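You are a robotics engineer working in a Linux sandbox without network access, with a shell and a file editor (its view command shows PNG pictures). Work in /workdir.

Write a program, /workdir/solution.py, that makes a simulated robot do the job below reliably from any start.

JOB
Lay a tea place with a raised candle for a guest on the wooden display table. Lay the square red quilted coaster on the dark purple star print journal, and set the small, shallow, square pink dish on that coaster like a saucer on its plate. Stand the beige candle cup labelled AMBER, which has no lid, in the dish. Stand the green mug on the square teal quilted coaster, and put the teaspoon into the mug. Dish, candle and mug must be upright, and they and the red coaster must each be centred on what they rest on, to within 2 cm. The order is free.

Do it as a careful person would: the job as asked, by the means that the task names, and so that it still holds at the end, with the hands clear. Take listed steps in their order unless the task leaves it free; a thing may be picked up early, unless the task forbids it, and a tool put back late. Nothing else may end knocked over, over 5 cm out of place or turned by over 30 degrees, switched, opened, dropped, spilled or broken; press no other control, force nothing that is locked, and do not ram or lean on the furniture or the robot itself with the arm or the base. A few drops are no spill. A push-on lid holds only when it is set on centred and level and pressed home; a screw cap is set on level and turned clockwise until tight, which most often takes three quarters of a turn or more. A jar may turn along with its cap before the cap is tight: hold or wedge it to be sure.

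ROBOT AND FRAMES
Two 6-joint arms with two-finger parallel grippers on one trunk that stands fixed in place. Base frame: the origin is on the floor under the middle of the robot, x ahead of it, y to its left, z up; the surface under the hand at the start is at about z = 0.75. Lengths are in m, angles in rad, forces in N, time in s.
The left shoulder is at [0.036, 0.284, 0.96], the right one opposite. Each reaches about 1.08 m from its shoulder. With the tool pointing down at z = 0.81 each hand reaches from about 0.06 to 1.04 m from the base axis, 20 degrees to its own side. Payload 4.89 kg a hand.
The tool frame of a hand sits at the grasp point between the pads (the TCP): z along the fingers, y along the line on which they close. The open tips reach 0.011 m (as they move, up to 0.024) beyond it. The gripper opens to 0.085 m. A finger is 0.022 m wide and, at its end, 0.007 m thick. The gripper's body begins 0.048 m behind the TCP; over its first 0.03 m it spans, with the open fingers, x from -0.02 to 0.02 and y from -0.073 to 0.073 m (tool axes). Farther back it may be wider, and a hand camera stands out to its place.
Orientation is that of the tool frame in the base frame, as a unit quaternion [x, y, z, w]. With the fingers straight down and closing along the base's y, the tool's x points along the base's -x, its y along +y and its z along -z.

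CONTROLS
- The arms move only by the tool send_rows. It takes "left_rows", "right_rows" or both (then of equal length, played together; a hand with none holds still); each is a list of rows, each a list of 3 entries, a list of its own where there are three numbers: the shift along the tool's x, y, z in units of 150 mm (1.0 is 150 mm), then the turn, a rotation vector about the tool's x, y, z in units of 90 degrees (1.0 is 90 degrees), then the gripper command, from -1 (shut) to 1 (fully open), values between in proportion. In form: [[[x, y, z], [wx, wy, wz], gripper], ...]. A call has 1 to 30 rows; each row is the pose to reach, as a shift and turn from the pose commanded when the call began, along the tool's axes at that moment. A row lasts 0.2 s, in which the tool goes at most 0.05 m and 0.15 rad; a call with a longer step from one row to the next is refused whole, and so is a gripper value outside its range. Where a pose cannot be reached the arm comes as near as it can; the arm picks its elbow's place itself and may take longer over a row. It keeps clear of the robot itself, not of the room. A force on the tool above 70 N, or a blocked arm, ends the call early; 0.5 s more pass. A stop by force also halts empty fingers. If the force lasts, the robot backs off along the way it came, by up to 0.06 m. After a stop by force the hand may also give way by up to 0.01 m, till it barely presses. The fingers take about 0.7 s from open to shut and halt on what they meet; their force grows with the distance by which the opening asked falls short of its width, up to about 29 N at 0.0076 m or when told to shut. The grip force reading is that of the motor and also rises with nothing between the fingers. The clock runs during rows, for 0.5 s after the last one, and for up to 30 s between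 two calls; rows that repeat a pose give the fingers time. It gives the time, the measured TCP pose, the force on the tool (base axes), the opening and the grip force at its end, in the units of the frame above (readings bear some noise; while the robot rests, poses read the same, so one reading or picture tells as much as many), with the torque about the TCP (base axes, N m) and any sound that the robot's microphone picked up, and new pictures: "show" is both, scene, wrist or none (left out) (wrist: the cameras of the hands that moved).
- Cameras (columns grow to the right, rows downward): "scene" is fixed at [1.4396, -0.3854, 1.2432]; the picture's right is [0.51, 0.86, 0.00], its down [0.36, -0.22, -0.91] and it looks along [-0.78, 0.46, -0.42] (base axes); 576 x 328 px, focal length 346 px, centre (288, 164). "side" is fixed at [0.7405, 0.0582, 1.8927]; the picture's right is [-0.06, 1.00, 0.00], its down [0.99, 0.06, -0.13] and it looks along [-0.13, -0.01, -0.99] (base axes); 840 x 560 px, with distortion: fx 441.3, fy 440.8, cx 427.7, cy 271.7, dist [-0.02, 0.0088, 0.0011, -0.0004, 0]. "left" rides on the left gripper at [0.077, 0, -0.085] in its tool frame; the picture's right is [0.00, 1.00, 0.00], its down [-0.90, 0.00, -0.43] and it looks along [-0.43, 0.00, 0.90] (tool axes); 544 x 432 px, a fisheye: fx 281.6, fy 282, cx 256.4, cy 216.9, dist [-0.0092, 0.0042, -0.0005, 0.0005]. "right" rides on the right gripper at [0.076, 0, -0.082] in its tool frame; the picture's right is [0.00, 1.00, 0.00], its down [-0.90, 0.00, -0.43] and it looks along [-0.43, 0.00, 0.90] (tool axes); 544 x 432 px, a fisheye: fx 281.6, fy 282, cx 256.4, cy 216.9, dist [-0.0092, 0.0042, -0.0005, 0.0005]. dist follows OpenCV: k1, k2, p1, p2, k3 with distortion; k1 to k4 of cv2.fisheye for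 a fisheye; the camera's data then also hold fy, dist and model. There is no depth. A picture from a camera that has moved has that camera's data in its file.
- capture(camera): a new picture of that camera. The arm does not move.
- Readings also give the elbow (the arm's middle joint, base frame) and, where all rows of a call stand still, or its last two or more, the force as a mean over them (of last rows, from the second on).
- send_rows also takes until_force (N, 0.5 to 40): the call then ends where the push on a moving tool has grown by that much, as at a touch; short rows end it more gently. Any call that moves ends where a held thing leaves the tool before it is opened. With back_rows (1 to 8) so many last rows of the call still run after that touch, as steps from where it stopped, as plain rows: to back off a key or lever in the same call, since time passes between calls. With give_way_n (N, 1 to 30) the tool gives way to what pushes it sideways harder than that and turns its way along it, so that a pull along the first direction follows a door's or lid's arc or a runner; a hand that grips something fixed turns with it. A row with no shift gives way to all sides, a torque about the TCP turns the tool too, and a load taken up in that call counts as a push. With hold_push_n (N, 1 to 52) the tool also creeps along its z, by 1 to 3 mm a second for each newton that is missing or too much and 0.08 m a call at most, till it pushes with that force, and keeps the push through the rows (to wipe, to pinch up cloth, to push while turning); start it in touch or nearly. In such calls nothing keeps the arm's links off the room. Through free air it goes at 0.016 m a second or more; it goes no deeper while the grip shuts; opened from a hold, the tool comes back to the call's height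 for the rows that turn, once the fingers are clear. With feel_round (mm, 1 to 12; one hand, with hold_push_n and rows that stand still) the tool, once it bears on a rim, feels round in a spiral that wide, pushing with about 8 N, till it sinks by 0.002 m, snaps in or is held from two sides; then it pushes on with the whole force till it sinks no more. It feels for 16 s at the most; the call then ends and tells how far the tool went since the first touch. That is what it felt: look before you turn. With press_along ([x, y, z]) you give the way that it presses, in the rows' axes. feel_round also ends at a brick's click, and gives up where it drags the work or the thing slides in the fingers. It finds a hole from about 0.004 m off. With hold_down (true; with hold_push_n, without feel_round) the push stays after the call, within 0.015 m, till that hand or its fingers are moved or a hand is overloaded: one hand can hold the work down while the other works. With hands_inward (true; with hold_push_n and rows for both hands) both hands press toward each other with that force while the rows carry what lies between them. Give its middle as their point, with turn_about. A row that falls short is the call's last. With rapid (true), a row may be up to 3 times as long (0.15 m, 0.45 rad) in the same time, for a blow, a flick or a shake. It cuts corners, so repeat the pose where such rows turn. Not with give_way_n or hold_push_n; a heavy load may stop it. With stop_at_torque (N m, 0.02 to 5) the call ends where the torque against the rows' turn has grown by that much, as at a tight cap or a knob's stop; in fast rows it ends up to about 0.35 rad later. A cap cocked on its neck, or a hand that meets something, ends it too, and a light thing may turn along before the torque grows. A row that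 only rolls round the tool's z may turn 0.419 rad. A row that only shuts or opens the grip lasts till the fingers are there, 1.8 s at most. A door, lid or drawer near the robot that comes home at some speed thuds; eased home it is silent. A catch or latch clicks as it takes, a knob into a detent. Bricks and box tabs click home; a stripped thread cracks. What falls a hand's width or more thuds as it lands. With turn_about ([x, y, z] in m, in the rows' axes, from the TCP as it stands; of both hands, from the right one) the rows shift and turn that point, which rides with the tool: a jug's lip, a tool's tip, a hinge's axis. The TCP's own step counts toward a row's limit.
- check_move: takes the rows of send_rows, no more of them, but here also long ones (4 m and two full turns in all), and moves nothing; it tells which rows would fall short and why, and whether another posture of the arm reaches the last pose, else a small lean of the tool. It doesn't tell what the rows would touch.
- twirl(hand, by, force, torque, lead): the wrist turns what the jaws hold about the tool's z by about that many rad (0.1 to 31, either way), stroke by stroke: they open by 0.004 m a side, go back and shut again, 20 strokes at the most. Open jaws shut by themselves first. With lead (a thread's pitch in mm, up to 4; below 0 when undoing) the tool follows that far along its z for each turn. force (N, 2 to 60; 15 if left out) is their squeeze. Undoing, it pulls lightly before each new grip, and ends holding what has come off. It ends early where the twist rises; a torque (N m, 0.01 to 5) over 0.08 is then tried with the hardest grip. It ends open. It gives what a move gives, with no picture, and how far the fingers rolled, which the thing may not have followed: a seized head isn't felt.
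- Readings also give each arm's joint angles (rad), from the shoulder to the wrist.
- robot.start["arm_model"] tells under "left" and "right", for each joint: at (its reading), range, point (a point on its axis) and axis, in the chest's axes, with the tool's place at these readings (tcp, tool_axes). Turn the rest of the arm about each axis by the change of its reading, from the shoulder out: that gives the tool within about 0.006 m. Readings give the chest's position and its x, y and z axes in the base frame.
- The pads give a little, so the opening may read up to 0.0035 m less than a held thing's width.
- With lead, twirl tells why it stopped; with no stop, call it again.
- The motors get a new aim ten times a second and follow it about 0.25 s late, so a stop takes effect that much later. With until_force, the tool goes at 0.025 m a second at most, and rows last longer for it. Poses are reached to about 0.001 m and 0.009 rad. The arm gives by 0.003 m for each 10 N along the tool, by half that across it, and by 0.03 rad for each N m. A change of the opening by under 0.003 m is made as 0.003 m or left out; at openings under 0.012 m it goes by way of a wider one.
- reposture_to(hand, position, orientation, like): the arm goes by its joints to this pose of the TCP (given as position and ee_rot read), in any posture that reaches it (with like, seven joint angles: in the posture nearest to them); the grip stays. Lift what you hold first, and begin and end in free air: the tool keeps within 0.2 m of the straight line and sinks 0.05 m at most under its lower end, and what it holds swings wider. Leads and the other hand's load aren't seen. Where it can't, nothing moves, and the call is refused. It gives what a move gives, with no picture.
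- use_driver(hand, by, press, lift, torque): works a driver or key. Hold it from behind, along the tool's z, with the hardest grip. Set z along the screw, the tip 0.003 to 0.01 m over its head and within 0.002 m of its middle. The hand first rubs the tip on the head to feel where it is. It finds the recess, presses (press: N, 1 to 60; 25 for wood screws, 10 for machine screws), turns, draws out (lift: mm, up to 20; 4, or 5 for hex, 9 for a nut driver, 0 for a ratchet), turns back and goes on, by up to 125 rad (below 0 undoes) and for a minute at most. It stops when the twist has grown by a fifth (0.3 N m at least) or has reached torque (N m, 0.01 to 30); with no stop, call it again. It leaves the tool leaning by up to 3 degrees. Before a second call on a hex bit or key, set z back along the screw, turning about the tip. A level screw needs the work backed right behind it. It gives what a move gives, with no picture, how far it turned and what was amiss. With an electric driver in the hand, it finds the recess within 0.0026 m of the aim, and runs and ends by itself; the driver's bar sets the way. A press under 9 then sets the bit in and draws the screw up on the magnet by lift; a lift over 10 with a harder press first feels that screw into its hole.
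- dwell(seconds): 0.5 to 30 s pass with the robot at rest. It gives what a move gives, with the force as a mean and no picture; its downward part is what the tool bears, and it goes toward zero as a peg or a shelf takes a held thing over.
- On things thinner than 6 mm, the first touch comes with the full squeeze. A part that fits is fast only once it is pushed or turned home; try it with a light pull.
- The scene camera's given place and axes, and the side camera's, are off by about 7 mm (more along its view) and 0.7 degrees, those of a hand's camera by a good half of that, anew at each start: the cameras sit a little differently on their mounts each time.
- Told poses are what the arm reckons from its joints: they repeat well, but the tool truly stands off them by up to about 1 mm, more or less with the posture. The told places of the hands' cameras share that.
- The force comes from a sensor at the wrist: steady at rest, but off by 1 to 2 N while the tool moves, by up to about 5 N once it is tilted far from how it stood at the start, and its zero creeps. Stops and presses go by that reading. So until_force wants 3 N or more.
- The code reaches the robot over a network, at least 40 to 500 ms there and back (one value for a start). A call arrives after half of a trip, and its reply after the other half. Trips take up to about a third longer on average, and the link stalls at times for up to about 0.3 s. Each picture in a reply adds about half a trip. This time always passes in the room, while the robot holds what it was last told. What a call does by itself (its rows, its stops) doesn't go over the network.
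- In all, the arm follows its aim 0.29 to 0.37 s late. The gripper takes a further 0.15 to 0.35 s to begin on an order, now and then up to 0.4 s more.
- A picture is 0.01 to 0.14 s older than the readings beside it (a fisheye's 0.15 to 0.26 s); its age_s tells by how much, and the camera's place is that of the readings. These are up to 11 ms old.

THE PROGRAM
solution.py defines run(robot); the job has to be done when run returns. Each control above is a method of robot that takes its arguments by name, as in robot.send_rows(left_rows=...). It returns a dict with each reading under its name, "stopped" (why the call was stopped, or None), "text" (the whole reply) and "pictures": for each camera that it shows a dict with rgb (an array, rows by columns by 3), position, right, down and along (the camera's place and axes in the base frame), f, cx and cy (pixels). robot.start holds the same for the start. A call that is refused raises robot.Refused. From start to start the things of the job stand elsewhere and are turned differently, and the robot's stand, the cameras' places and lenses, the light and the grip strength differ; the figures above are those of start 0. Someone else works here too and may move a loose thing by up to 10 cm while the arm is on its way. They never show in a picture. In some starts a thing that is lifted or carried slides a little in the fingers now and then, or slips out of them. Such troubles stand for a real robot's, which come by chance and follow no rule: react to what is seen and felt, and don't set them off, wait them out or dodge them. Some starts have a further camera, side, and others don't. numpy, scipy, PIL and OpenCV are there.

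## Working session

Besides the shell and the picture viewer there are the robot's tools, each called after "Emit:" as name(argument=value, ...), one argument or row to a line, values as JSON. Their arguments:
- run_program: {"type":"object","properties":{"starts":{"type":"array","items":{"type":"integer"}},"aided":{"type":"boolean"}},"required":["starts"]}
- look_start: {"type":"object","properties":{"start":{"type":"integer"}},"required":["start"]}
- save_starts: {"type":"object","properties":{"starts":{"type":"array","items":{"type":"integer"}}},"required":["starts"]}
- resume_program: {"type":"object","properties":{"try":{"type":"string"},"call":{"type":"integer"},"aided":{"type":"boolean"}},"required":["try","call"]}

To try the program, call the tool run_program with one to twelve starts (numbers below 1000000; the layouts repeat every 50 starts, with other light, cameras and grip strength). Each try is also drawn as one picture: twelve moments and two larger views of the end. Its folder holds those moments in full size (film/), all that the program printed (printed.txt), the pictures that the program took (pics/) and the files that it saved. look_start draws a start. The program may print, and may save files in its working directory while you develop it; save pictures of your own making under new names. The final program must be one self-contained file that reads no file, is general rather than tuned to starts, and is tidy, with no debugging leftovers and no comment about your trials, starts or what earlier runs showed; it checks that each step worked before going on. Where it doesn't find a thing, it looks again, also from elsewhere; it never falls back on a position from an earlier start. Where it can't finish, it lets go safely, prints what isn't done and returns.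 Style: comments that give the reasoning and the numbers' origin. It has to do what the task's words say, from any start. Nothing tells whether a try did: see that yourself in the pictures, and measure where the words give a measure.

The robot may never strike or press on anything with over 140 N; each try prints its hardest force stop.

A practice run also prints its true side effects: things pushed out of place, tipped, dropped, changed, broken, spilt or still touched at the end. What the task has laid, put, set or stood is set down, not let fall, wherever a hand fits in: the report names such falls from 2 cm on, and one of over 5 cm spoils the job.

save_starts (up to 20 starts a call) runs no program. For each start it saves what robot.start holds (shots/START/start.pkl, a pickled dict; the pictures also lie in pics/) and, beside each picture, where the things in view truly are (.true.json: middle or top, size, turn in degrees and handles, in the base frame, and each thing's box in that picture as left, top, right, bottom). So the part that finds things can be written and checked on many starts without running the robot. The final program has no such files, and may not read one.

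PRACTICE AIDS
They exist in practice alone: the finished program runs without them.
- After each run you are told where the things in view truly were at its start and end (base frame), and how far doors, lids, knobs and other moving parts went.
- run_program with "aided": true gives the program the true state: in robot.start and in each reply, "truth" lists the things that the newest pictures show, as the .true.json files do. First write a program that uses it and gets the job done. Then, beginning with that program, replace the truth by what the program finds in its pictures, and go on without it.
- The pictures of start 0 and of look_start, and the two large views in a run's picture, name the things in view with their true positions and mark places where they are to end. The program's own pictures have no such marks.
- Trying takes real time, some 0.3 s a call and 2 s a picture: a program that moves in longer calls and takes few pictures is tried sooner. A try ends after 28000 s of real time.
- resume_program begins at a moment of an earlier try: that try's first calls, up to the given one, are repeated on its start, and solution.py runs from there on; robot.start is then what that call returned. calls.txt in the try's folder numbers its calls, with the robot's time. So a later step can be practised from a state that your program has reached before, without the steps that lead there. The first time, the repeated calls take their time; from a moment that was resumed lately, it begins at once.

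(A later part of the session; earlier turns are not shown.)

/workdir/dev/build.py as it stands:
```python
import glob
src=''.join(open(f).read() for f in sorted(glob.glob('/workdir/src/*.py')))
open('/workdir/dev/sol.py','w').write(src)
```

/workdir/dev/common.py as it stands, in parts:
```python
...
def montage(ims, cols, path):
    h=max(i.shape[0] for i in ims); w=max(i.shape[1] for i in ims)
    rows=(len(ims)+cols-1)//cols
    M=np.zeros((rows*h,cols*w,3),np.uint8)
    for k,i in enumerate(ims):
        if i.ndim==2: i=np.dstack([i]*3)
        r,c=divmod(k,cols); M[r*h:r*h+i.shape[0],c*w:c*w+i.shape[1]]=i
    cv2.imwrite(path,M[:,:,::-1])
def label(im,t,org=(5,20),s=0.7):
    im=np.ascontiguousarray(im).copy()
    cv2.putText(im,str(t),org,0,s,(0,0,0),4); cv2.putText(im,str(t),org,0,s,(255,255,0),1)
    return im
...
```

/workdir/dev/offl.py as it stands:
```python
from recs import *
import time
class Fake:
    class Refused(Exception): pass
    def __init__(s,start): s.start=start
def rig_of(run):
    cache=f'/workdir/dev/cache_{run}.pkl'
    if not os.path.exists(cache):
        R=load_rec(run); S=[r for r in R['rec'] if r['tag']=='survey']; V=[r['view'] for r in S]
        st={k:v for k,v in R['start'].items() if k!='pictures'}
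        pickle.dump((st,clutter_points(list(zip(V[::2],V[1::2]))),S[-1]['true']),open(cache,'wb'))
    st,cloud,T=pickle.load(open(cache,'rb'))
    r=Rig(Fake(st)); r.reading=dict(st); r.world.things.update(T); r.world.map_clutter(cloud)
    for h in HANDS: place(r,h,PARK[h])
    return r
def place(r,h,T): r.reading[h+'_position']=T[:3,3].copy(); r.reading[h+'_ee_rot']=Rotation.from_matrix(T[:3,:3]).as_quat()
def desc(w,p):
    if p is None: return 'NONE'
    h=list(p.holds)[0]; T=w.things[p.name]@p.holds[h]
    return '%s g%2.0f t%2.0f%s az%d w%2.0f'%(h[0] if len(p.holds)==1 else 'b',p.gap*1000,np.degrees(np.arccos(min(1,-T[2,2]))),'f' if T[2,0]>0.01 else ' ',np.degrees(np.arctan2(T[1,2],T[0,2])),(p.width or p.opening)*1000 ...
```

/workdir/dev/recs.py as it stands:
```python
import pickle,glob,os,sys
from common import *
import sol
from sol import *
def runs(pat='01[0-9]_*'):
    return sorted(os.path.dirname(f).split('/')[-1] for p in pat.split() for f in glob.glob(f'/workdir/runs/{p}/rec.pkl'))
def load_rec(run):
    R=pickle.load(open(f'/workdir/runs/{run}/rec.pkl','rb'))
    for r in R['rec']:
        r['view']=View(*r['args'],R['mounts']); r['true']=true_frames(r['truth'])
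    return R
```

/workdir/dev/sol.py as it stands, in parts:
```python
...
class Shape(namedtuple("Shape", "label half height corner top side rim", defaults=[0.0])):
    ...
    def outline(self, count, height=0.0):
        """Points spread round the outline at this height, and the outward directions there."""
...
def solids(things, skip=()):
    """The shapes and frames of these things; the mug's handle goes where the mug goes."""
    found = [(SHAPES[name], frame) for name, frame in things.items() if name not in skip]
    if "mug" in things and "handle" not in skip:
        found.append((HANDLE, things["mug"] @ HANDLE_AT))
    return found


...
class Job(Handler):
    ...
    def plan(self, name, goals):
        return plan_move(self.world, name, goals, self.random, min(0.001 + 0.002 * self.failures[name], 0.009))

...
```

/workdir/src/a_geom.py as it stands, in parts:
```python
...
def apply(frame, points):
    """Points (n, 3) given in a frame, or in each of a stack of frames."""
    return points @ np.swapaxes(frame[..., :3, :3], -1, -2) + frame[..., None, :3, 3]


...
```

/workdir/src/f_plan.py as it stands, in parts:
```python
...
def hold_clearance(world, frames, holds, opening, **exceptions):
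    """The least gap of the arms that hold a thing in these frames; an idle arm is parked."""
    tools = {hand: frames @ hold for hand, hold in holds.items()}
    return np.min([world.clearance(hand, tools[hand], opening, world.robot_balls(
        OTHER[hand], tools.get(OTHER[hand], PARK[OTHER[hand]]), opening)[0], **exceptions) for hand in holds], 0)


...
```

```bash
    return np.min([world.clearance(hand, tools[hand], opening, world.robot_balls(
        OTHER[hand], tools.get(OTHER[hand], PARK[OTHER[hand]]), opening)[0], **exceptions) for hand in holds], 0)


def hover_clearance(world, frames, holds, opening, **exceptions):
    """The same for the whole way straight down to those frames."""
    return np.min([hold_clearance(world, shifted(frames, lift * UP), holds, opening, **exceptions)
                   for lift in (0.0, HOVER / 2, HOVER)], 0)


def carry_route(world, plan, random):
    """Frames for carrying a thing from above where it is to above its goal; or None.

    It stays low, so it has little way to fall if it slips out; but one held in the fingers has
    26 mm of air under it, so it still passes over things after sliding a little.
    """
    start, skin, skip = world.things[plan.name], skin_of(plan.name), with_parts(plan.name)
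    under = tuple(filter(None, [plan.support]))
    share = np.linspace(0, 1, 25)
    straight = between(start, plan.goal, share)
    straight = shifted(straight, (TABLE_Z - apply(straight, skin)[..., 2].min(-1))[:, None] * UP)
    # Margins of 12 mm for the thing and 20 mm for the arms, or what there is at the ends.
    ends = np.array([start, plan.goal])
    beside = world.room(apply(ends, skin) + 0.03 * UP, skip + under).min(-1)
    margin = margins(straight, straight[[0, -1]], np.maximum(beside, 0), 0.012)
    wanted = margins(straight, straight[[0, -1]], hold_clearance(
        world, ends, plan.holds, plan.opening, skip=skip, touching=under), 0.02)
    air = 0.0 if plan.name == "red" else 0.014
    lifts = np.concatenate([np.arange(0.0125, 0.07, 0.0055), np.arange(0.07, 0.2, 0.015)])
    best, best_score = None, -np.inf
    for bulge in [np.zeros((2, 3))] + list(random.normal(0, 1, (14, 2, 3)) * [[0.06, 0.06, 0], [0.03, 0.03, 0]]):
        frames = shifted(straight, np.sin(np.pi * share[:, None] * [1, 2]) @ bulge)
        free = world.room(apply(frames, skin) + lifts[:, None, None, None] * UP, skip).min(-1) > margin
        if not free[-1].all():
            continue
        need = air + ndimage.maximum_filter1d(lifts[np.argmax(free, 0)], 3)
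        paths = shifted(frames, np.maximum(need, np.array([0.0, 0.04, 0.06, 0.1, 0.15])[:, None])[..., None] * UP)
        slack = np.minimum((hold_clearance(world, paths, plan.holds, plan.opening, skip=skip) - wanted).min(-1), 0)
        score = 10 * slack - (paths[..., 2, 3] - straight[:, 2, 3]).mean(-1) - 0.1 * np.abs(bulge).sum()
        score[slack < 1.5 * TOO_TIGHT] = -np.inf
        if score.max() > best_score:
            best, best_score = paths[np.argmax(score)], score.max()
    return best


def next_stage(world, name, frames):
    """How many frames of a route to go before the next check.

    A thing that slides down onto the table is dragged along unfelt, so a stage ends where it would
    meet another thing, or after 4 cm. The clamp is kept to short stages, in which it stays level.
    """
    path = np.concatenate([world.things[name][None], frames])
    if name == "red":
        steps = steps_along(path, 0.05, 0.35)
    else:
        foot = apply(path, skin_of(name)) * (1, 1, 0) + TABLE_Z * UP
        free = np.append(world.room(foot, with_parts(name)).min(-1)[:-1] > 0.003, False)
        steps = steps_along(path, 1.0, 10.0)
        steps /= np.clip(steps[np.argmin(free)], 0.04, 0.14)
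    return max(1, int((steps[1:] <= 1).sum()))


def rate_goals(world, name, holds, opening, goals):
    """For holds (n, 1) and goals (m): the room there, and a cost that counts the joints' turning, too."""
    under = tuple(filter(None, [goals.support]))
    room = hover_clearance(world, goals.frames, holds, opening, touching=under, skip=with_parts(name))
    beside = world.room(apply(goals.frames, skin_of(name)) + 0.025 * UP, with_parts(name) + under).min(-1)
    turning = sum(np.abs(world.arms[hand].solve(goals.frames @ hold)[0]
                         - world.arms[hand].solve(world.things[name] @ hold)[0]).max(-1) for hand, hold in holds.items())
    return np.minimum(room, np.where(beside > 0.002, beside, -1)), goals.cost + 0.002 * turning


def plan_move(world, name, goals, random, variety):
    """The grip and the goal with the most room at both ends and a clear way between; or None.

    Chance adds up to variety to the worth of a grip, so that one that failed is not the only one tried.
    """
    options = []
    for grips in grips_for(name) if len(goals.frames) else ():
        pick = hover_clearance(world, world.things[name], grips.holds, grips.opening, touching=(name,))
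        worth = random.uniform(0, variety, len(pick)) - grips.cost
        some = [k for k in np.argsort(-np.minimum(pick, AMPLE) - worth)[:24] if pick[k] > TOO_TIGHT]
        if not some:
            continue
        holds = {hand: hold[some, None] for hand, hold in grips.holds.items()}
        place, cost = rate_goals(world, name, holds, grips.opening, goals)
        gap, wider = np.minimum(pick[some, None], place), np.maximum(pick[some, None], place)
        score = np.minimum(gap, AMPLE) + 0.1 * np.minimum(wider, AMPLE) + worth[some, None] - cost
        for k, goal in enumerate(np.argmax(np.where(gap > TOO_TIGHT, score, -np.inf), 1)):
            if gap[k, goal] > TOO_TIGHT:
                options.append((score[k, goal], Plan(name, {hand: hold[k, 0] for hand, hold in holds.items()}, grips.opening,
                                                     grips.width, goals.frames[goal], goals.support, gap[k, goal])))
    for _, plan in sorted(options, key=lambda option: -option[0])[:8]:
        if carry_route(world, plan, random) is not None:
            return plan
    return None


def redirect(world, plan, goals):
    """Give the plan of a thing in hand the goal that suits its grip best."""
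    if len(goals.frames):
        room, cost = rate_goals(world, plan.name, plan.holds, plan.opening, goals)
        best = np.argmax(np.where(room > TOO_TIGHT, np.minimum(room, AMPLE) - cost, -np.inf))
        if room[best] > TOO_TIGHT:
            plan.goal, plan.support = goals.frames[best], goals.support
            return
    raise Trouble("there is no room to set it down")


def plan_slide(world):
    """A short slide that gives the hands more room beside the red coaster; or None."""
    start, (grips,) = world.things["red"], grips_for("red")
    x, y, yaw = grid(np.arange(-2, 3) * 0.02, np.arange(-5, 6) * 0.015, np.radians(np.arange(-40, 41, 10)))
    goals = pose(start[:3, 3] + np.stack([x, y, 0 * x], -1), yaw_turn(yaw) @ start[:3, :3])
    edge = apply(between(start, goals, np.linspace(0, 1, 7)), SHAPES["red"].outline(40, 0.003)[0])
    on_journal = SHAPES["journal"].distance(world.things["journal"], edge[0, 0]).min() < -0.002
    rim = world.room(edge, ("red", "journal") if on_journal else ("red",))
    # It must push nothing, and not go toward the table's edge at the robot's side.
    free = (rim.min((-1, -2)) >= min(rim[0, 0].min(), 0.01) - 0.002) & ((x >= 0) | world.over_top(goals))
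    goals, effort = goals[free], (0.05 * np.hypot(x, y) + 0.004 * np.abs(yaw))[free]
    room = hover_clearance(world, goals[:, None], grips.holds, grips.opening, skip=("red",)).max(-1)
    best = np.argmax(np.minimum(room, 0.018) - effort)
    if effort[best] < 1e-6:
        return None
    # Both fingertips press on its top, well apart, so that it turns with them.
    holds = pose((fingertip(0.07) + SHAPES["red"].height) * UP, tool_axes(np.radians(np.arange(0, 360, 30.0))))
    way = between(start, goals[best], np.linspace(0, 1, 5))[:, None]
    gaps = {hand: hover_clearance(world, way, {hand: holds}, 0.07, skip=("red", "journal")).min(0) for hand in HANDS}
    hand = max(HANDS, key=lambda h: gaps[h].max())
    if gaps[hand].max() < 0:
        return None
    return Plan("red", {hand: holds[np.argmax(gaps[hand])]}, 0.07, 0.07, goals[best], None, room[best])
E
cat > src/g_job.py <<'E'


# ---------------------------------------------------------------- keeping track of the things

class Watcher(Rig):
    """The robot with its eyes open: it finds the things and notices when one has been moved."""

    # Where the survey looks from near by, as (hand, x, y, toward which side in degrees): the middle
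    # of the table from four sides, which pins down the cameras' mounts, its sides and its far half.
    STATIONS = (("left", 0.53, 0.08, -90), ("left", 0.52, 0.3, 90), ("left", 0.5, 0.12, 130), ("left", 0.86, 0.04, -25),
                ("right", 0.53, 0.02, 100), ("right", 0.52, -0.28, -90), ("right", 0.5, 0.0, -60), ("right", 0.9, 0.06, 20))
    ASIDE = pose((0, -STEREO_STEP / 2, 0))

    def __init__(self, robot):
        super().__init__(robot)
        self.things = self.world.things
        self.unsure = {}  # for each thing that wants a closer look, the frames in which it may be

    def note(self, name, frame, views):
        self.things[name] = facing_handle(frame, views) if name == "mug" else frame

    def stereo(self, hands):
        """For each hand a pair of views, from where it is and from a step beside that."""
        first = [self.view(hand) for hand in hands]
        self.move({hand: self.tool(hand) @ pose((0, STEREO_STEP, 0)) for hand in hands}, settle=3)
        return [(view, self.view(view.hand)) for view in first]

    def face(self, hand, target, azimuth, distance=0.3):
        """Bring a hand to where it sees the target from about that side. Returns whether it got there."""
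        tool = self.viewpoint(hand, target, math.radians(azimuth), distance)
        if tool is not None:
            with suppress(Trouble):
                self.move({hand: self.route(hand, tool @ self.ASIDE)}, settle=3)
                return True
        return False

    def survey(self):
        """Calibrate the cameras, find the things and map what else stands on the table."""
        pairs = []
        # Nothing may be known of the table yet, so the first looks are from the height at which
        # the hands start: one straight down and one ahead, at what is tall.
        for place, azimuth, tilt in (((0.45, 0.28, 1.1), 0, 0), ((0.5, 0.3, 1.19), -10, 55)):
            self.move({hand: pose(np.multiply(place, (1, side, 1)), tool_axes(*np.radians([side * azimuth, tilt]))) @ self.ASIDE
                       for hand, side in zip(HANDS, (1, -1))}, settle=3)
            pairs += self.stereo(HANDS)
        self.world.map_clutter(clutter_points(pairs))
        self.move(PARK)
        for hand, x, y, azimuth in self.STATIONS:
            self.park([OTHER[hand]])
            # A survey that is repeated looks from somewhat elsewhere.
            stray = self.random.uniform(-1, 1, 3) * (0.05, 0.05, 30) * bool(self.things)
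            if self.face(hand, np.array([x + stray[0], y + stray[1], TABLE_Z]), azimuth + stray[2], 0.34):
                pairs += self.stereo([hand])
        views = [view for pair in pairs for view in pair]
        calibrate(views, self.mounts)
        for name in ("mug", "candle", "dish", "journal", "teal", "red", "spoon"):  # tall ones hide low ones
            self.locate(name, views[::2])
        self.world.map_clutter(clutter_points(pairs))

    def locate(self, name, views):
        """Look for a thing all over the table."""
        fits = search(name, views, self.things)
        if name in self.things:
            fits.append(refind(name, self.things[name], views, self.things))
        fits = sorted((found for found in fits if found.match > 0.25), key=lambda found: -found.match)
        if fits and fits[0].match > SURE_MATCH and fits[0].blur < 0.001:
            self.note(name, fits[0].frame, views)
        else:
            self.unsure[name] = [found.frame for found in fits[:3]]

    def inspect(self, name):
        """Look for a thing from near by and from several sides, wherever it may be."""
        best, best_views = Fit(None, FAIR_MATCH, 0.0), None
        for frame in self.unsure.pop(name):
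            near, far = HANDS if frame[1, 3] > 0 else HANDS[::-1]
            inward, views = -1 if near == "left" else 1, []
            for hand, azimuth in ((near, 60), (near, -40), (far, -60), (near, 150)):
                if best.match > SURE_MATCH:
                    break
                self.park([OTHER[hand]])
                if self.face(hand, frame[:3, 3] + SHAPES[name].height / 2 * UP, inward * azimuth):
                    views.append(self.view(hand))
                    found = refind(name, frame, views, self.things) if len(views) > 1 else best
                    if found.match > best.match and found.blur < 0.003:
                        best, best_views = found, list(views)
        if best_views:
            self.note(name, best.frame, best_views)
            self.watch(best_views, name)
            self.world.map_clutter(self.world.cloud)
        else:
            self.things.pop(name, None)

    def watch(self, views, skip=None):
        """Check the things against new pictures. Returns their fits, and the names of those that moved."""
        fits, moved = {}, []
        for name in [name for name in SHAPES if name in self.things and name != skip]:
            found = fits[name] = refind(name, self.things[name], views, self.things)
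            if found.match > SURE_MATCH and moved_by(name, found.frame, self.things[name]) > 0.005 + 3 * found.blur:
                self.note(name, found.frame, views)
                self.unsure[name] = [found.frame]
                moved.append(name)
        return fits, moved

    def follow(self, name, hands):
        """Look at a thing with these hands. Returns whether it, and all else, is where it was taken to be."""
        fits, moved = self.watch([self.view(hand) for hand in hands])
        if name and name not in moved and fits[name].blur < 0.004:
            if fits[name].match < FAIR_MATCH:
                self.unsure[name] = [self.things[name]]
                return False
            self.things[name] = fits[name].frame
        return not moved


# ---------------------------------------------------------------- handling them

# The clamp's force is far above the 2 N by which the readings waver, and the coaster is stiff.
CLAMP = dict(hold_push_n=16, hands_inward=True)


class Handler(Watcher):
    """The steps of moving a thing. Each one acts, checks, and raises Trouble if the check fails."""

    def rise(self, hands, by, speed):
        self.move({hand: shifted(self.tool(hand), by * UP) for hand in hands}, speed=speed)

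    def lower(self, tools, beyond=0.0):
        """Go down gently to these poses, or beyond. Returns how far above them a touch came, or None."""
        touched = self.play({hand: shifted(tool, -beyond * UP) for hand, tool in tools.items()}, speed=0.01, until_force=4)
        return np.mean([self.tool(hand)[2, 3] - tool[2, 3] for hand, tool in tools.items()]) if touched else None

    def approach(self, plan):
        """Bring the hands over the thing, and see that all still stands as it did in the plan."""
        self.park()
        self.grip({hand: plan.opening for hand in plan.holds})
        for hand, tool in plan.tools(self.things[plan.name], HOVER).items():
            path = self.route(hand, tool)
            # Before the fingers come down to the height of the mug, they look what is below.
            high = max(np.flatnonzero(path[:, 2, 3] > TABLE_Z + 0.135), default=0) + 1
            self.move({hand: path[:high]})
            if high < len(path):
                if not self.follow(None, [hand]):
                    raise Trouble("something has been moved")
                self.move({hand: path[high:]})
        if not self.follow(plan.name, plan.holds):
            raise Trouble("something has been moved")

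    def pick(self, plan):
        """Take a thing with one hand."""
        frame, (hand,) = self.things[plan.name], plan.holds
        tool = plan.tools(frame)[hand]
        tips = tool[2, 3] - finger_drop(plan.opening, math.acos(min(1.0, -tool[2, 2])))
        above = frame[2, 3] + SHAPES[plan.name].height + 0.008 - tips
        self.move({hand: shifted(tool, above * UP)}, speed=0.1)
        # The spoon's handle is so low that the table is felt first.
        touch = self.lower({hand: tool}, beyond=0.005 if plan.name == "spoon" else 0.0)
        if touch is not None:
            if touch > 0.003:
                raise Trouble("a finger met something on its way down")
            self.rise([hand], 0.0015, 0.02)
        self.grip({hand: 0.0})
        self.check_width(plan)
        plan.holds[hand] = inverse(frame) @ self.tool(hand)

    def clamp(self, plan):
        """Take the red coaster between both hands."""
        frame = self.things["red"]

        def spread(by, lift):
            return {hand: tool @ pose((by, 0, 0)) for hand, tool in plan.tools(frame, lift).items()}

        play = float(np.clip(plan.gap / 2, 0.004, 0.007))
        self.move(spread(play, 0.024), speed=0.1)
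        touch = self.lower(spread(play, -0.001), beyond=0.004)
        if touch is None and frame[2, 3] > TABLE_Z + 0.01:
            touch = 0.0  # it overhangs the journal, and the fingers are in the air
        if touch is None or touch > 0.003:
            raise Trouble("the fingers did not come down beside it")
        self.move(spread(play, touch), speed=0.02, settle=1)
        self.move(spread(0.0005, touch), speed=0.02)
        self.play({hand: self.tool(hand) for hand in HANDS}, settle=10, **CLAMP)
        self.check_width(plan)
        plan.holds = {hand: shifted(hold, touch * UP) for hand, hold in plan.holds.items()}
        self.things["red"] = self.held_frame(plan)

    def width(self, plan):
        if len(plan.holds) == 2:
            return apart(self.tool("left"), self.tool("right"))
        return self.opening(*plan.holds)

    def check_width(self, plan):
        if not -min(0.005, 0.7 * plan.width) < self.width(plan) - plan.width < 0.005:
            raise Trouble("it is not in the fingers")

    def held_frame(self, plan):
        frames = [self.tool(hand) @ inverse(hold) for hand, hold in plan.holds.items()]
        if len(frames) == 1:
            return frames[0]
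        middle = (self.tool("left") + self.tool("right"))[:3, 3] / 2
        height = middle[2] - plan.holds["left"][2, 3]
        return pose((*middle[:2], height), yaw_turn(yaw_of(frames[0] + frames[1])))

    def check_seat(self, plan, view):
        """See whether a thing has slid in the fingers, and if so take note of how it sits now."""
        expected, fits = self.held_frame(plan), []
        for slide in np.arange(0, 0.03, 0.004):
            fits.append(fit(plan.name, shifted(expected, -slide * UP), [view], self.things, 0.003, in_hand=True))
            if fits[0].match > SURE_MATCH and moved_by(plan.name, fits[0].frame, expected) < 0.003:
                return False
        found = max(fits, key=lambda f: f.match)
        if found.match > FAIR_MATCH and moved_by(plan.name, found.frame, expected) < 0.003:
            return False
        hold = inverse(found.frame) @ view.tool
        bite = SHAPES[plan.name].height - hold[2, 3] + finger_drop(plan.width, math.acos(min(1.0, -hold[2, 2])))
        if found.match < FAIR_MATCH or bite < 0.009:
            raise Trouble("it has slid too far in the fingers")
        plan.holds[view.hand], self.things[plan.name] = hold, found.frame
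        return True

    def shift(self, plan, frames, speed):
        """Move the held thing through these frames."""
        try:
            if len(plan.holds) == 2:
                self.bear(plan, frames)
            else:
                self.move(plan.tools(frames), speed=speed)
        finally:
            self.things[plan.name] = self.held_frame(plan)
        self.check_width(plan)

    def bear(self, plan, frames):
        """Move the clamped coaster, slowly, since the pressing hands follow it only so fast.

        The rows are counted along level axes at the coaster's middle, not along the hands' own,
        which yield to the clamp; and they take out most of any difference in the hands' heights.
        """
        now = self.held_frame(plan)
        frames = np.concatenate([now[None], np.reshape(frames, (-1, 4, 4))])
        paths = {}
        for hand, hold in plan.holds.items():
            sag = now[2, 3] + hold[2, 3] - self.tool(hand)[2, 3]
            paths[hand] = shifted(frames @ pose(axes=hold[:3, :3]), np.linspace(0, 0.7 * sag, len(frames))[:, None] * UP)
        origins = {hand: path[0] for hand, path in paths.items()}
        middle = (now[:3, 3] - self.tool("right")[:3, 3]) @ origins["right"][:3, :3]
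        stopped = self.send(rows_along(paths, 0.025, 1), origins, turn_about=middle.tolist(), **CLAMP)
        if stopped:
            raise Trouble(stopped.split(";")[0])

    def review(self, plan, arrived):
        """Look at the load and at what is around it. Returns whether its way must be planned anew."""
        views, support = [self.view(hand) for hand in plan.holds], plan.support
        slid = SHAPES[plan.name].vessel and self.check_seat(plan, views[0])
        fits, moved = self.watch(views, plan.name)
        if arrived and support and support not in moved:
            idle = OTHER[views[0].hand]
            if fits[support].match < FAIR_MATCH and idle not in plan.holds:
                if self.face(idle, self.things[support][:3, 3], -60 if idle == "left" else 60, 0.36):
                    fits, moved = self.watch(views + [self.view(idle)], plan.name)
                self.park([idle])
            found = fits[support]
            if found.match < 0.3 and found.blur < 0.004:
                self.unsure[support] = [self.things[support]]
                raise Trouble(f"the {SHAPES[support].label} is not where it was")
            if found.match > SURE_MATCH and found.blur < 0.002 and support not in moved:
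                plan.goal = found.frame @ inverse(self.things[support]) @ plan.goal
                self.things[support] = found.frame
        if moved and support:
            redirect(self.world, plan, goals_for(plan.name, self.things))
        return slid or bool(moved)

    def carry(self, plan, watchful=True):
        """Carry the held thing to just above its goal, stage by stage."""
        for _ in range(8):
            frames, count = carry_route(self.world, plan, self.random), 1
            if frames is None:
                raise Trouble("there is no clear way for it")
            while True:
                self.shift(plan, frames[:count], 0.04 if count == 1 else 0.1)
                frames = frames[count:]
                if watchful and self.review(plan, not len(frames)):
                    break
                if not len(frames):
                    return
                count = next_stage(self.world, plan.name, frames)
        raise Trouble("its way kept changing")

    def set_down(self, plan):
        """Lower the held thing until it rests on its goal."""
        if len(plan.holds) == 2:  # the clamp cannot stop at a touch, but it has felt the table's height
            self.shift(plan, levelled(plan.goal, self.held_frame(plan)[2, 3]), 0.025)
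            self.shift(plan, shifted(plan.goal, 0.001 * UP), 0.025)
            return
        # The candle has 2 mm of play in the dish; if it lands on the rim, it tries toward each corner.
        corners = 0.0026 * heading(yaw_of(self.things["dish"]) + np.pi / 4 + np.pi / 2 * np.array([0, 2, 1, 3])) \
            if plan.support == "dish" else ()
        for offset in (np.zeros(3), *corners):
            goal = shifted(plan.goal, offset)
            self.shift(plan, shifted(goal, (self.held_frame(plan)[2, 3] - goal[2, 3]) * UP), 0.05)
            # The spoon turns in the fingers before its touch can be felt, so it goes by height alone.
            touch = self.lower(plan.tools(goal), beyond=0.0 if plan.name == "spoon" else 0.008)
            self.things[plan.name] = self.held_frame(plan)
            self.check_width(plan)
            if plan.name == "spoon" and (touch is None or touch < 0.025):
                return
            if touch is not None and touch > 0.005 and plan.name != "spoon":
                self.check_seat(plan, self.view(*plan.holds))
            if touch is not None and self.things[plan.name][2, 3] - goal[2, 3] < 0.009:
                return
            self.rise(plan.holds, 0.008, 0.03)
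        raise Trouble("it did not come to rest where it should")

    def put_aside(self, plan):
        """Get rid of the load safely: on the nearest bare spot, or else right where it is."""
        with suppress(Trouble):
            self.check_width(plan)
            self.things[plan.name] = self.held_frame(plan)
            plan.goal = settled(plan.name, self.things[plan.name], self.things)
            with suppress(Trouble):
                redirect(self.world, plan, free_places(self.world, plan.name))
                self.carry(plan, watchful=False)
            self.check_width(plan)
            here = self.held_frame(plan)
            ground = settled(plan.name, here, self.things)[2, 3]
            down = shifted(here, (ground - apply(here, SHAPES[plan.name].skin())[:, 2].min()) * UP)
            if len(plan.holds) == 2:
                self.shift(plan, down, 0.025)
            else:
                self.lower(plan.tools(down), beyond=0.004)
                self.things[plan.name] = self.held_frame(plan)

    def let_go(self, plan):
        if len(plan.holds) == 2:  # the arms are bent by the clamp, so it takes a few steps to undo
            for _ in range(4):
                self.play({hand: self.tool(hand) @ pose((0.004, 0, 0)) for hand in HANDS}, speed=0.02)
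                if abs(self.width(plan) - plan.width) > 0.008:
                    break
        else:
            self.grip({hand: plan.opening for hand in plan.holds})
        self.rise(plan.holds, HOVER, 0.08)
        self.follow(plan.name, plan.holds)

    def transfer(self, plan):
        """Move a thing as planned. Whatever happens, the hands end empty and above it."""
        self.approach(plan)
        try:
            if plan.name == "red":
                self.clamp(plan)
            else:
                self.pick(plan)
            try:
                self.carry(plan)
                self.set_down(plan)
            except Trouble:
                self.put_aside(plan)
                raise
        except Trouble:
            self.unsure[plan.name] = [self.things[plan.name]]
            raise
        finally:
            self.let_go(plan)

    def slide(self, plan):
        """Draw the red coaster along the table under two fingertips."""
        self.approach(plan)
        start = self.things["red"]
        try:
            self.move(plan.tools(start, 0.024), speed=0.1)
            touch = self.lower(plan.tools(start), beyond=0.004)
            if touch is None or touch > SHAPES["journal"].height:  # it may lie askew on the journal
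                raise Trouble("the fingers did not come down on it")
            self.play({hand: self.tool(hand) for hand in plan.holds}, settle=4, hold_push_n=5)
            self.play(plan.tools(between(start, plan.goal, np.linspace(0.25, 1, 4)), touch), speed=0.025, hold_push_n=5)
            self.things["red"] = plan.goal
        finally:
            self.let_go(plan)


# ---------------------------------------------------------------- the job

class Job(Handler):
    """Does whatever the latest pictures show to be left, until nothing is or nothing helps."""

    TRIES, SURVEYS = 12, 5  # for each thing, and in all

    def __init__(self, robot):
        super().__init__(robot)
        self.failures, self.surveys = dict.fromkeys(SUPPORT, 0), 0

    def placed(self, name):
        """Whether a thing is where the job wants it; the job's 2 cm are cut for errors of sight."""
        support = SUPPORT[name]
        if name not in self.things or support not in self.things or (support in SUPPORT and not self.placed(support)):
            return False
        frame, under = self.things[name], self.things[support]
        if name == "spoon":
            return leans(frame) and apart(frame, under) < SHAPES["mug"].corner
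        if name == "mug":  # by its axis, and by its middle with the handle
            return max(apart(frame, under), apart(frame @ pose((0.0185, 0, 0)), under)) < 0.017
        return apart(frame, under) < (0.006 if name == "candle" else 0.012)

    def left(self):
        return [name for name in SUPPORT if not self.placed(name)]

    def plan(self, name, goals):
        return plan_move(self.world, name, goals, self.random, min(0.001 + 0.002 * self.failures[name], 0.009))

    def make_room(self, name):
        """Move aside a thing that is not yet placed and stands close to this one or to its goal."""
        ends = (name, SUPPORT[name])
        for other in ("spoon", "candle", "mug", "dish"):
            if other in self.things and other not in ends and not self.placed(other) \
                    and min(apart(self.things[other], self.things[end]) for end in ends) < 0.19:
                plan = self.plan(other, free_places(self.world, other, ends))
                if plan is not None and apart(plan.goal, self.things[other]) > 0.03:
                    self.transfer(plan)
                    return

    def put(self, name):
        """Move one thing to where it belongs."""
        plan = self.plan(name, goals_for(name, self.things))
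        if name == "red" and (plan is None or plan.gap < 0.01):
            slide = plan_slide(self.world)
            if slide is not None:
                self.slide(slide)
                plan = self.plan(name, goals_for(name, self.things))
        if plan is None:
            if self.failures[name]:
                self.make_room(name)
            raise Trouble("there is no room to handle it")
        self.transfer(plan)
        if name in ("candle", "spoon"):  # these finish a stack, which is then looked at from all round
            self.unsure[name] = [self.things[name]]

    def look_around(self):
        """Survey the table and take a closer look at whatever is in doubt."""
        if self.surveys:
            self.park()
        self.surveys += 1
        self.survey()

    def step(self):
        """Do the next thing that there is to do. Returns whether to go on."""
        if self.unsure:
            self.inspect(min(self.unsure, key=list(SHAPES).index))
            return True
        if self.world.top is None and len(self.things) > 3:
            self.world.top = Delaunay([frame[:2, 3] for frame in self.things.values()], qhull_options="QJ")
        left = self.left()
        if not left:
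            self.park()
            return not self.follow(None, HANDS)
        due = [name for name in left if SUPPORT[name] not in left and self.failures[name] < self.TRIES]
        ready = [name for name in due if name in self.things and SUPPORT[name] in self.things and self.world.top]
        if not ready:
            if not due or self.surveys >= self.SURVEYS:
                return False
            self.look_around()
            return True
        name = min(ready, key=self.failures.get)
        try:
            self.put(name)
        except Trouble as trouble:
            print(f"{SHAPES[name].label}: {trouble}")
        if not self.placed(name):
            self.failures[name] += 1
            if self.failures[name] % 4 == 0 and self.surveys < self.SURVEYS:
                self.look_around()  # the map of what is in the way may be out of date
        return True

    def work(self):
        for _ in range(120):
            try:
                if not self.step():
                    break
            except Trouble as trouble:
                print(trouble)
        with suppress(Trouble):
            self.park()


def run(robot):
    job = Job(robot)
    job.work()
    for name in job.left():
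        print(f"Not done: the {SHAPES[name].label} is not seen in its place on the {SHAPES[SUPPORT[name]].label}.")
    if not job.left():
        print("The tea place is laid.")
E
cat > dev/aided.py <<'E'
import sys,pickle,time,traceback,builtins
from common import true_frames,NAMES
import sol
from sol import *
PER={'red':90,'teal':90,'journal':180,'dish':90,'spoon':360,'mug':360,'candle':1e-6}
def mm(v): return '['+' '.join('%.1f'%x for x in np.atleast_1d(v)*1000)+']'
class Logged(Job):
    """Logs only; the truth (if any) is never used for control."""
    def __init__(s,robot):
        super().__init__(robot); s.rec=[]; s.T={}; s.f=open('log.txt','w'); s.tag='survey'; s.fresh=set()
        s.upd(robot.start); s.log('start')
    def upd(s,r):
        s.fresh={t['name'] for t in r.get('truth',[])}
        for t in r.get('truth',[]):
            if t['name'] in NAMES.values(): s.T[t['name']]=t
    def log(s,*a): builtins.print('%.0f'%s.reading['time'],*a,file=s.f,flush=True)
    def err(s,name,frame=None):
        frame=s.things.get(name) if frame is None else frame
        if frame is None: return name+' LOST'
        if NAMES[name] not in s.T: return name+' ?'
        t=true_frames(s.T)[name]; tilt=s.T[NAMES[name]].get('tilt',0)
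        return '%s%s%s%s'%(name,mm((t-frame)[:3,3]),' yaw%.0f'%np.degrees(wrap(yaw_of(t)-yaw_of(frame),np.radians(PER[name]))) if name!='candle' else '',' tilt%d'%tilt if tilt>1 else '')
    def view(s,h):
        links=s.balls(h)[len(hand_balls(OPEN)):][:Arm.LONG_LINK_BALLS]
        r=s.robot.capture(camera=h); s.upd(r)
        a=(h,r["pictures"][h],s.tool(h),s.opening(h),np.concatenate([links,s.balls(OTHER[h])]))
        s.rec.append(dict(tag=s.tag,time=s.reading['time'],args=a,truth=dict(s.T),seen=list(s.fresh),things=dict(s.things)))
        return View(*a,s.mounts)
    def send(s,rows,*a,**k):
        st=super().send(rows,*a,**k)
        if st and 'until_force' not in k or (st and 'left the tool' in st): s.log('STOP',st[:110])
        return st
    def survey(s):
        s.tag='survey'; super().survey(); s.log('SURVEY',*[s.err(n) for n in s.things],'unsure',list(s.unsure))
    def inspect(s,name):
        s.tag='inspect '+name; n=len(s.rec); super().inspect(name); s.log('INSPECT',s.err(name),'views',len(s.rec)-n)
    def watch(s,views,skip=None):
        old=dict(s.things); fits,moved=super().watch(views,skip); s.fits=fits
        for n in moved: s.log('MOVED',n,mm((s.things[n]-old[n])[:3,3]),'m%.2f'%fits[n].match,'now',s.err(n))
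        if s.T:
            T=true_frames(s.T)
            for n in s.things:
                if n!=skip and n in T and NAMES[n] in s.fresh and apart(T[n],s.things[n])>0.008 and not leans(s.things[n]): s.log('STALE',s.err(n),'m%.2f b%.1f'%(fits[n].match,1000*fits[n].blur))
        return fits,moved
    def follow(s,name,hands):
        s.tag='look %s'%name; ok=super().follow(name,hands)
        if name: s.log('follow',s.err(name),'m%.2f b%.1f'%(s.fits[name].match,1000*s.fits[name].blur),'' if ok else 'NOT OK')
        return ok
    def approach(s,p):
        h=list(p.holds)[0]; T=s.things[p.name]@p.holds[h]
        s.log('PLAN',p.name,'on',p.support,'%s g%.0f t%.0f%s w%.0f'%('+'.join(p.holds),p.gap*1000,np.degrees(np.arccos(min(1,-T[2,2]))),'f' if T[2,0]>0.01 else '',p.width*1000))
        super().approach(p)
    def lower(s,*a,**k):
        t=super().lower(*a,**k); s.log('lower',None if t is None else mm(t)); return t
    def check_width(s,p):
        try: super().check_width(p)
        except Trouble: s.log('WIDTH',mm(s.width(p))); raise
    def check_seat(s,p,view):
        e=s.held_frame(p); f=fit(p.name,e,[view],s.things,0.003,True); head='seat %s m%.2f d%.1f'%(s.err(p.name,e),f.match,1000*moved_by(p.name,f.frame,e))
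        try: slid=super().check_seat(p,view)
        except Trouble: s.log(head,'BAD SEAT'); raise
        s.log(head,*(('SLID now',s.err(p.name)) if slid else ())); return slid
    def review(s,p,arrived):
        s.tag='held '+p.name; r=super().review(p,arrived)
        if not SHAPES[p.name].vessel and NAMES[p.name] in s.T:
            t=s.T[NAMES[p.name]]; f=s.things[p.name]
            s.log('held',p.name,mm(np.array(t['centre'])-(f@[0,0,SHAPES[p.name].height/2,1])[:3]),'tilt',t.get('tilt',0),'%.0f'%np.degrees(np.arccos(min(1,f[2,2]))),'w'+mm(s.width(p)))
        if arrived and p.support: s.log('support',s.err(p.support),'m%.2f b%.1f'%(s.fits[p.support].match,1000*s.fits[p.support].blur))
        return r
    def put_aside(s,p): s.log('ASIDE'); super().put_aside(p)
    def make_room(s,n): s.log('MAKE ROOM'); super().make_room(n)
def run(robot):
    j=Logged(robot); sol.print=lambda *a:(j.log('TROUBLE',*a),builtins.print(*a))
    try:
        j.work(); j.log('END left',j.left(),'failures',j.failures); print('left',j.left(),'t',round(j.reading['time']))
    except Exception: traceback.print_exc(); j.log('CRASH',traceback.format_exc())
    finally: pickle.dump(dict(start=robot.start,rec=j.rec,mounts=j.mounts),open('rec.pkl','wb'))
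E
cat > solution.py <<'E'
import sys
sys.path.insert(0,'/workdir/dev')
from aided import run
E
cd dev; python3 build.py; python3 -m pyflakes sol.py 2>&1 | head; cat > t_route.py <<'E'
from offl import *
for run in runs(sys.argv[1]):
    r=rig_of(run); w=r.world; w.top=Delaunay([f[:2,3] for f in w.things.values()])
    s=plan_slide(w); print('slide',s and ((s.goal-w.things['red'])[:2,3].round(3),round(s.gap*1000)))
    for name in ('red','mug','dish','candle','spoon'):
        t=time.time(); p=plan_move(w,name,goals_for(name,w.things),r.random,0.001); t1=time.time()-t
        if p is None: print(run,name,'NONE'); w.things[name]=goals_for(name,w.things)[0][0]; continue
        out=[]; d=desc(w,p)
        for h in p.holds:
            goal=shifted(w.things[name]@p.holds[h],HOVER*UP); r.reading[h+'_width']=p.opening
            try: out.append('ok %d'%steps_along(r.route(h,goal),.04,.125)[-1])
            except Trouble: out.append('NOWAY')
        fr=carry_route(w,p,r.random); c=1; st=[]
        while len(fr):
            w.things[name]=fr[c-1]; st.append(round(1000*(apply(fr[c-1],skin_of(name))[:,2].min()-.75))); fr=fr[c:]
            if len(fr): c=next_stage(w,name,fr)
        q=Plan(**p.__dict__)
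        try: redirect(w,q,free_places(w,name)); a=round(1000*apart(q.goal,w.things[name]))
        except Trouble: a=None
        print(run,name,d,'%.1fs'%t1,out,st,'aside',a,flush=True)
        w.things[name]=p.goal
E
python3 t_route.py '010_start0 010_start3 010_start21 010_start27'
```

```text
python3.13: No module named pyflakes
slide (array([0., 0.]), 23)
010_start0 red b g 2 t 0  az0 w162 0.6s ['ok 9', 'ok 26'] [40, 40, 40, 40, 51, 40, 51, 51] aside 165
010_start0 mug r g29 t 0  az0 w78 1.5s ['ok 14'] [26, 32, 32, 32, 32] aside 121
010_start0 dish r g 6 t38  az-13 w80 0.4s ['ok 23'] [65, 70, 70, 70, 26, 48, 48, 48, 70, 70, 65] aside 157
010_start0 candle l g10 t55  az19 w68 0.3s ['ok 21'] [26, 26, 48, 70, 70, 70, 70] aside 135
010_start0 spoon r g25 t35f az-86 w 8 0.3s ['ok 13'] [26, 26, 26, 26, 38, 60, 99, 129, 129, 129] aside 134
slide None
010_start21 red b g 9 t 0  az0 w162 0.5s ['ok 11', 'ok 17'] [40, 40, 40, 51, 51, 45] aside None
010_start21 mug l g29 t 0  az0 w78 1.1s ['ok 15'] [26, 32, 32, 32, 32, 32] aside 121
010_start21 dish l g10 t 0  az0 w80 0.9s ['ok 17'] [48, 65, 65, 65, 65, 65] aside 157
010_start21 candle l g28 t 0  az0 w68 0.8s ['ok 17'] [26, 43, 48, 70, 70, 70, 70] aside 138
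010_start21 spoon r g25 t35f az74 w 8 0.3s ['ok 15'] [26, 32, 26, 32, 32, 129, 129, 129, 129] aside 114
slide None
010_start27 red b g24 t 0  az0 w162 0.5s ['ok 9', 'ok 23'] [40, 51, 40, 40, 40, 40, 40] aside 151
010_start27 mug r g28 t 0  az0 w78 1.1s ['ok 19'] [26, 37, 43, 43, 43, 32, 32, 32, 32] aside 128
010_start27 dish r g13 t30f az29 w 4 0.6s ['ok 24'] [26, 26, 48, 48, 48, 48, 48, 48] aside 135
010_start27 candle l g12 t55f az9 w68 0.4s ['ok 25'] [26, 26, 48, 70, 70, 70, 70] aside 138
010_start27 spoon r g25 t35f az-143 w 8 0.4s ['ok 10'] [26, 26, 26, 37, 54, 81, 129, 129, 129] aside 117
slide (array([0.   , 0.015]), 17)
010_start3 red b g 2 t 0  az0 w162 0.4s ['ok 11', 'ok 17'] [40, 40, 40, 40, 40, 40, 40] aside 196
010_start3 mug l g29 t 0  az0 w78 1.0s ['ok 16'] [26, 32, 32, 32, 32] aside 121
010_start3 dish r g11 t15  az-24 w80 0.6s ['ok 22'] [26, 26, 48, 48, 48, 48, 48, 48] aside 153
010_start3 candle l g29 t40  az19 w68 0.4s ['ok 22'] [26, 26, 48, 48, 70, 70, 70, 70] aside 128
010_start3 spoon r g25 t35f az-83 w 8 0.3s ['ok 14'] [26, 26, 26, 32, 54, 99, 129, 129, 129] aside 114
```

```bash
cd /workdir; cat > dev/ed.py <<'E'
def sub(p,*pairs):
    p='/workdir/src/'+p; s=open(p).read()
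    for a,b in pairs:
        assert s.count(a)==1,(p,a,s.count(a)); s=s.replace(a,b)
    open(p,'w').write(s)
E
cd dev; python3 - <<'E'
from ed import sub
sub('f_plan.py',("12 mm for the thing and 20 mm for the arms","12 mm for the thing and 15 mm for the arms"),
("skip=skip, touching=under), 0.02)","skip=skip, touching=under), 0.015)"),
("random.normal(0, 1, (14, 2, 3))","random.normal(0, 1, (24, 2, 3))"),
("""        slack = np.minimum((hold_clearance(world, paths, plan.holds, plan.opening, skip=skip) - wanted).min(-1), 0)
        score = 10 * slack - (paths[..., 2, 3] - straight[:, 2, 3]).mean(-1) - 0.1 * np.abs(bulge).sum()
""","""        gaps = hold_clearance(world, paths, plan.holds, plan.opening, skip=skip, touching=under)
        slack, heights = np.minimum((gaps - wanted).min(-1), 0), paths[..., 2, 3] - straight[:, 2, 3]
        score = 6 * slack - heights.mean(-1) - 0.5 * heights.max(-1) - 0.07 * np.abs(bulge).sum()
"""),
("    return np.minimum(room, np.where(beside > 0.002, beside, -1)), goals.cost + 0.002 * turning",
 "    return np.where(beside > 0.002, room, -1), goals.cost + 0.002 * turning + np.maximum(0.02 - beside, 0)"))
E
python3 build.py; python3 t_route.py '010_start0 010_start21 010_start12'
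```

```text
slide (array([0., 0.]), 23)
010_start0 red b g 2 t 0  az0 w162 0.9s ['ok 9', 'ok 26'] [29, 12, 12, 23, 29, 51, 56, 51, 51] aside 165
010_start0 mug r g29 t 0  az0 w78 1.8s ['ok 14'] [26, 32, 32, 32, 32] aside 120
010_start0 dish r g 7 t44  az-13 w80 0.8s ['ok 23'] [70, 70, 70, 26, 48, 48, 48, 65, 65, 65] aside 136
010_start0 candle l g23 t61  az19 w68 0.8s ['ok 22'] [26, 26, 48, 70, 70, 70, 70] aside 121
010_start0 spoon r g31 t35f az-86 w 8 0.7s ['ok 13'] [26, 26, 26, 26, 43, 99, 129, 129, 129] aside 117
slide None
010_start12 red b g24 t 0  az0 w162 0.7s ['ok 9', 'ok 17'] [12, 12, 29, 29, 29, 29, 29] aside 182
010_start12 mug l g29 t 0  az0 w78 1.1s ['ok 17'] [26, 26, 32, 32, 32, 32, 32] aside 117
010_start12 dish r g10 t 0  az0 w80 0.9s ['ok 20'] [26, 26, 48, 48, 48, 48, 48] aside 135
010_start12 candle l g17 t61  az17 w68 0.6s ['ok 22'] [26, 26, 43, 48, 70, 70, 70, 70] aside 120
010_start12 spoon r g26 t10f az6 w 8 0.5s ['ok 23'] [26, 26, 26, 32, 129, 129, 129, 129] aside 117
slide None
010_start21 red b g24 t 0  az0 w162 0.7s ['ok 11', 'ok 17'] [40, 40, 40, 40, 40, 51, 51, 45] aside None
010_start21 mug l g29 t 0  az0 w78 1.7s ['ok 15'] [26, 32, 32, 32, 32, 32] aside 120
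010_start21 dish r g10 t 0  az0 w80 1.4s ['ok 18'] [48, 26, 48, 48, 65, 65, 65, 65, 65] aside 135
010_start21 candle l g28 t 0  az0 w68 1.3s ['ok 17'] [26, 48, 48, 70, 70, 70, 70] aside 124
010_start21 spoon r g31 t35f az74 w 8 0.5s ['ok 15'] [26, 26, 32, 70, 99, 129, 129, 129] aside 101
```

```bash
cd /workdir/dev; cat > t_map.py <<'E'
from offl import *
def hmap(w,t=''):
    I=np.arange(w.clutter.shape[2])*w.CELL; h=((w.clutter==0)*I).max(-1)
    im=cv2.applyColorMap(np.uint8(np.clip(np.sqrt(h/0.3)*255,0,255)),cv2.COLORMAP_TURBO)[:,:,::-1].copy(); im[h==0]=(60,40,20)
    im=cv2.resize(im,None,fx=4,fy=4,interpolation=cv2.INTER_NEAREST).copy()
    px=lambda P: np.int32(((P[...,:2]-w.patch.low)/w.CELL+0.5)*4)[...,::-1]
    for sh,f in solids(w.things): cv2.polylines(im,[np.ascontiguousarray(px(apply(f,sh.outline(24)[0])))],True,(255,255,255),1)
    return label(im[30:-40,130:-150],t,s=0.5)
if __name__=='__main__':
    montage([hmap(rig_of(run).world,run) for run in runs(sys.argv[1])],2,'../view/a.png')
E
python3 t_map.py '010_start0 010_start21'
```

```text
(no output)
```

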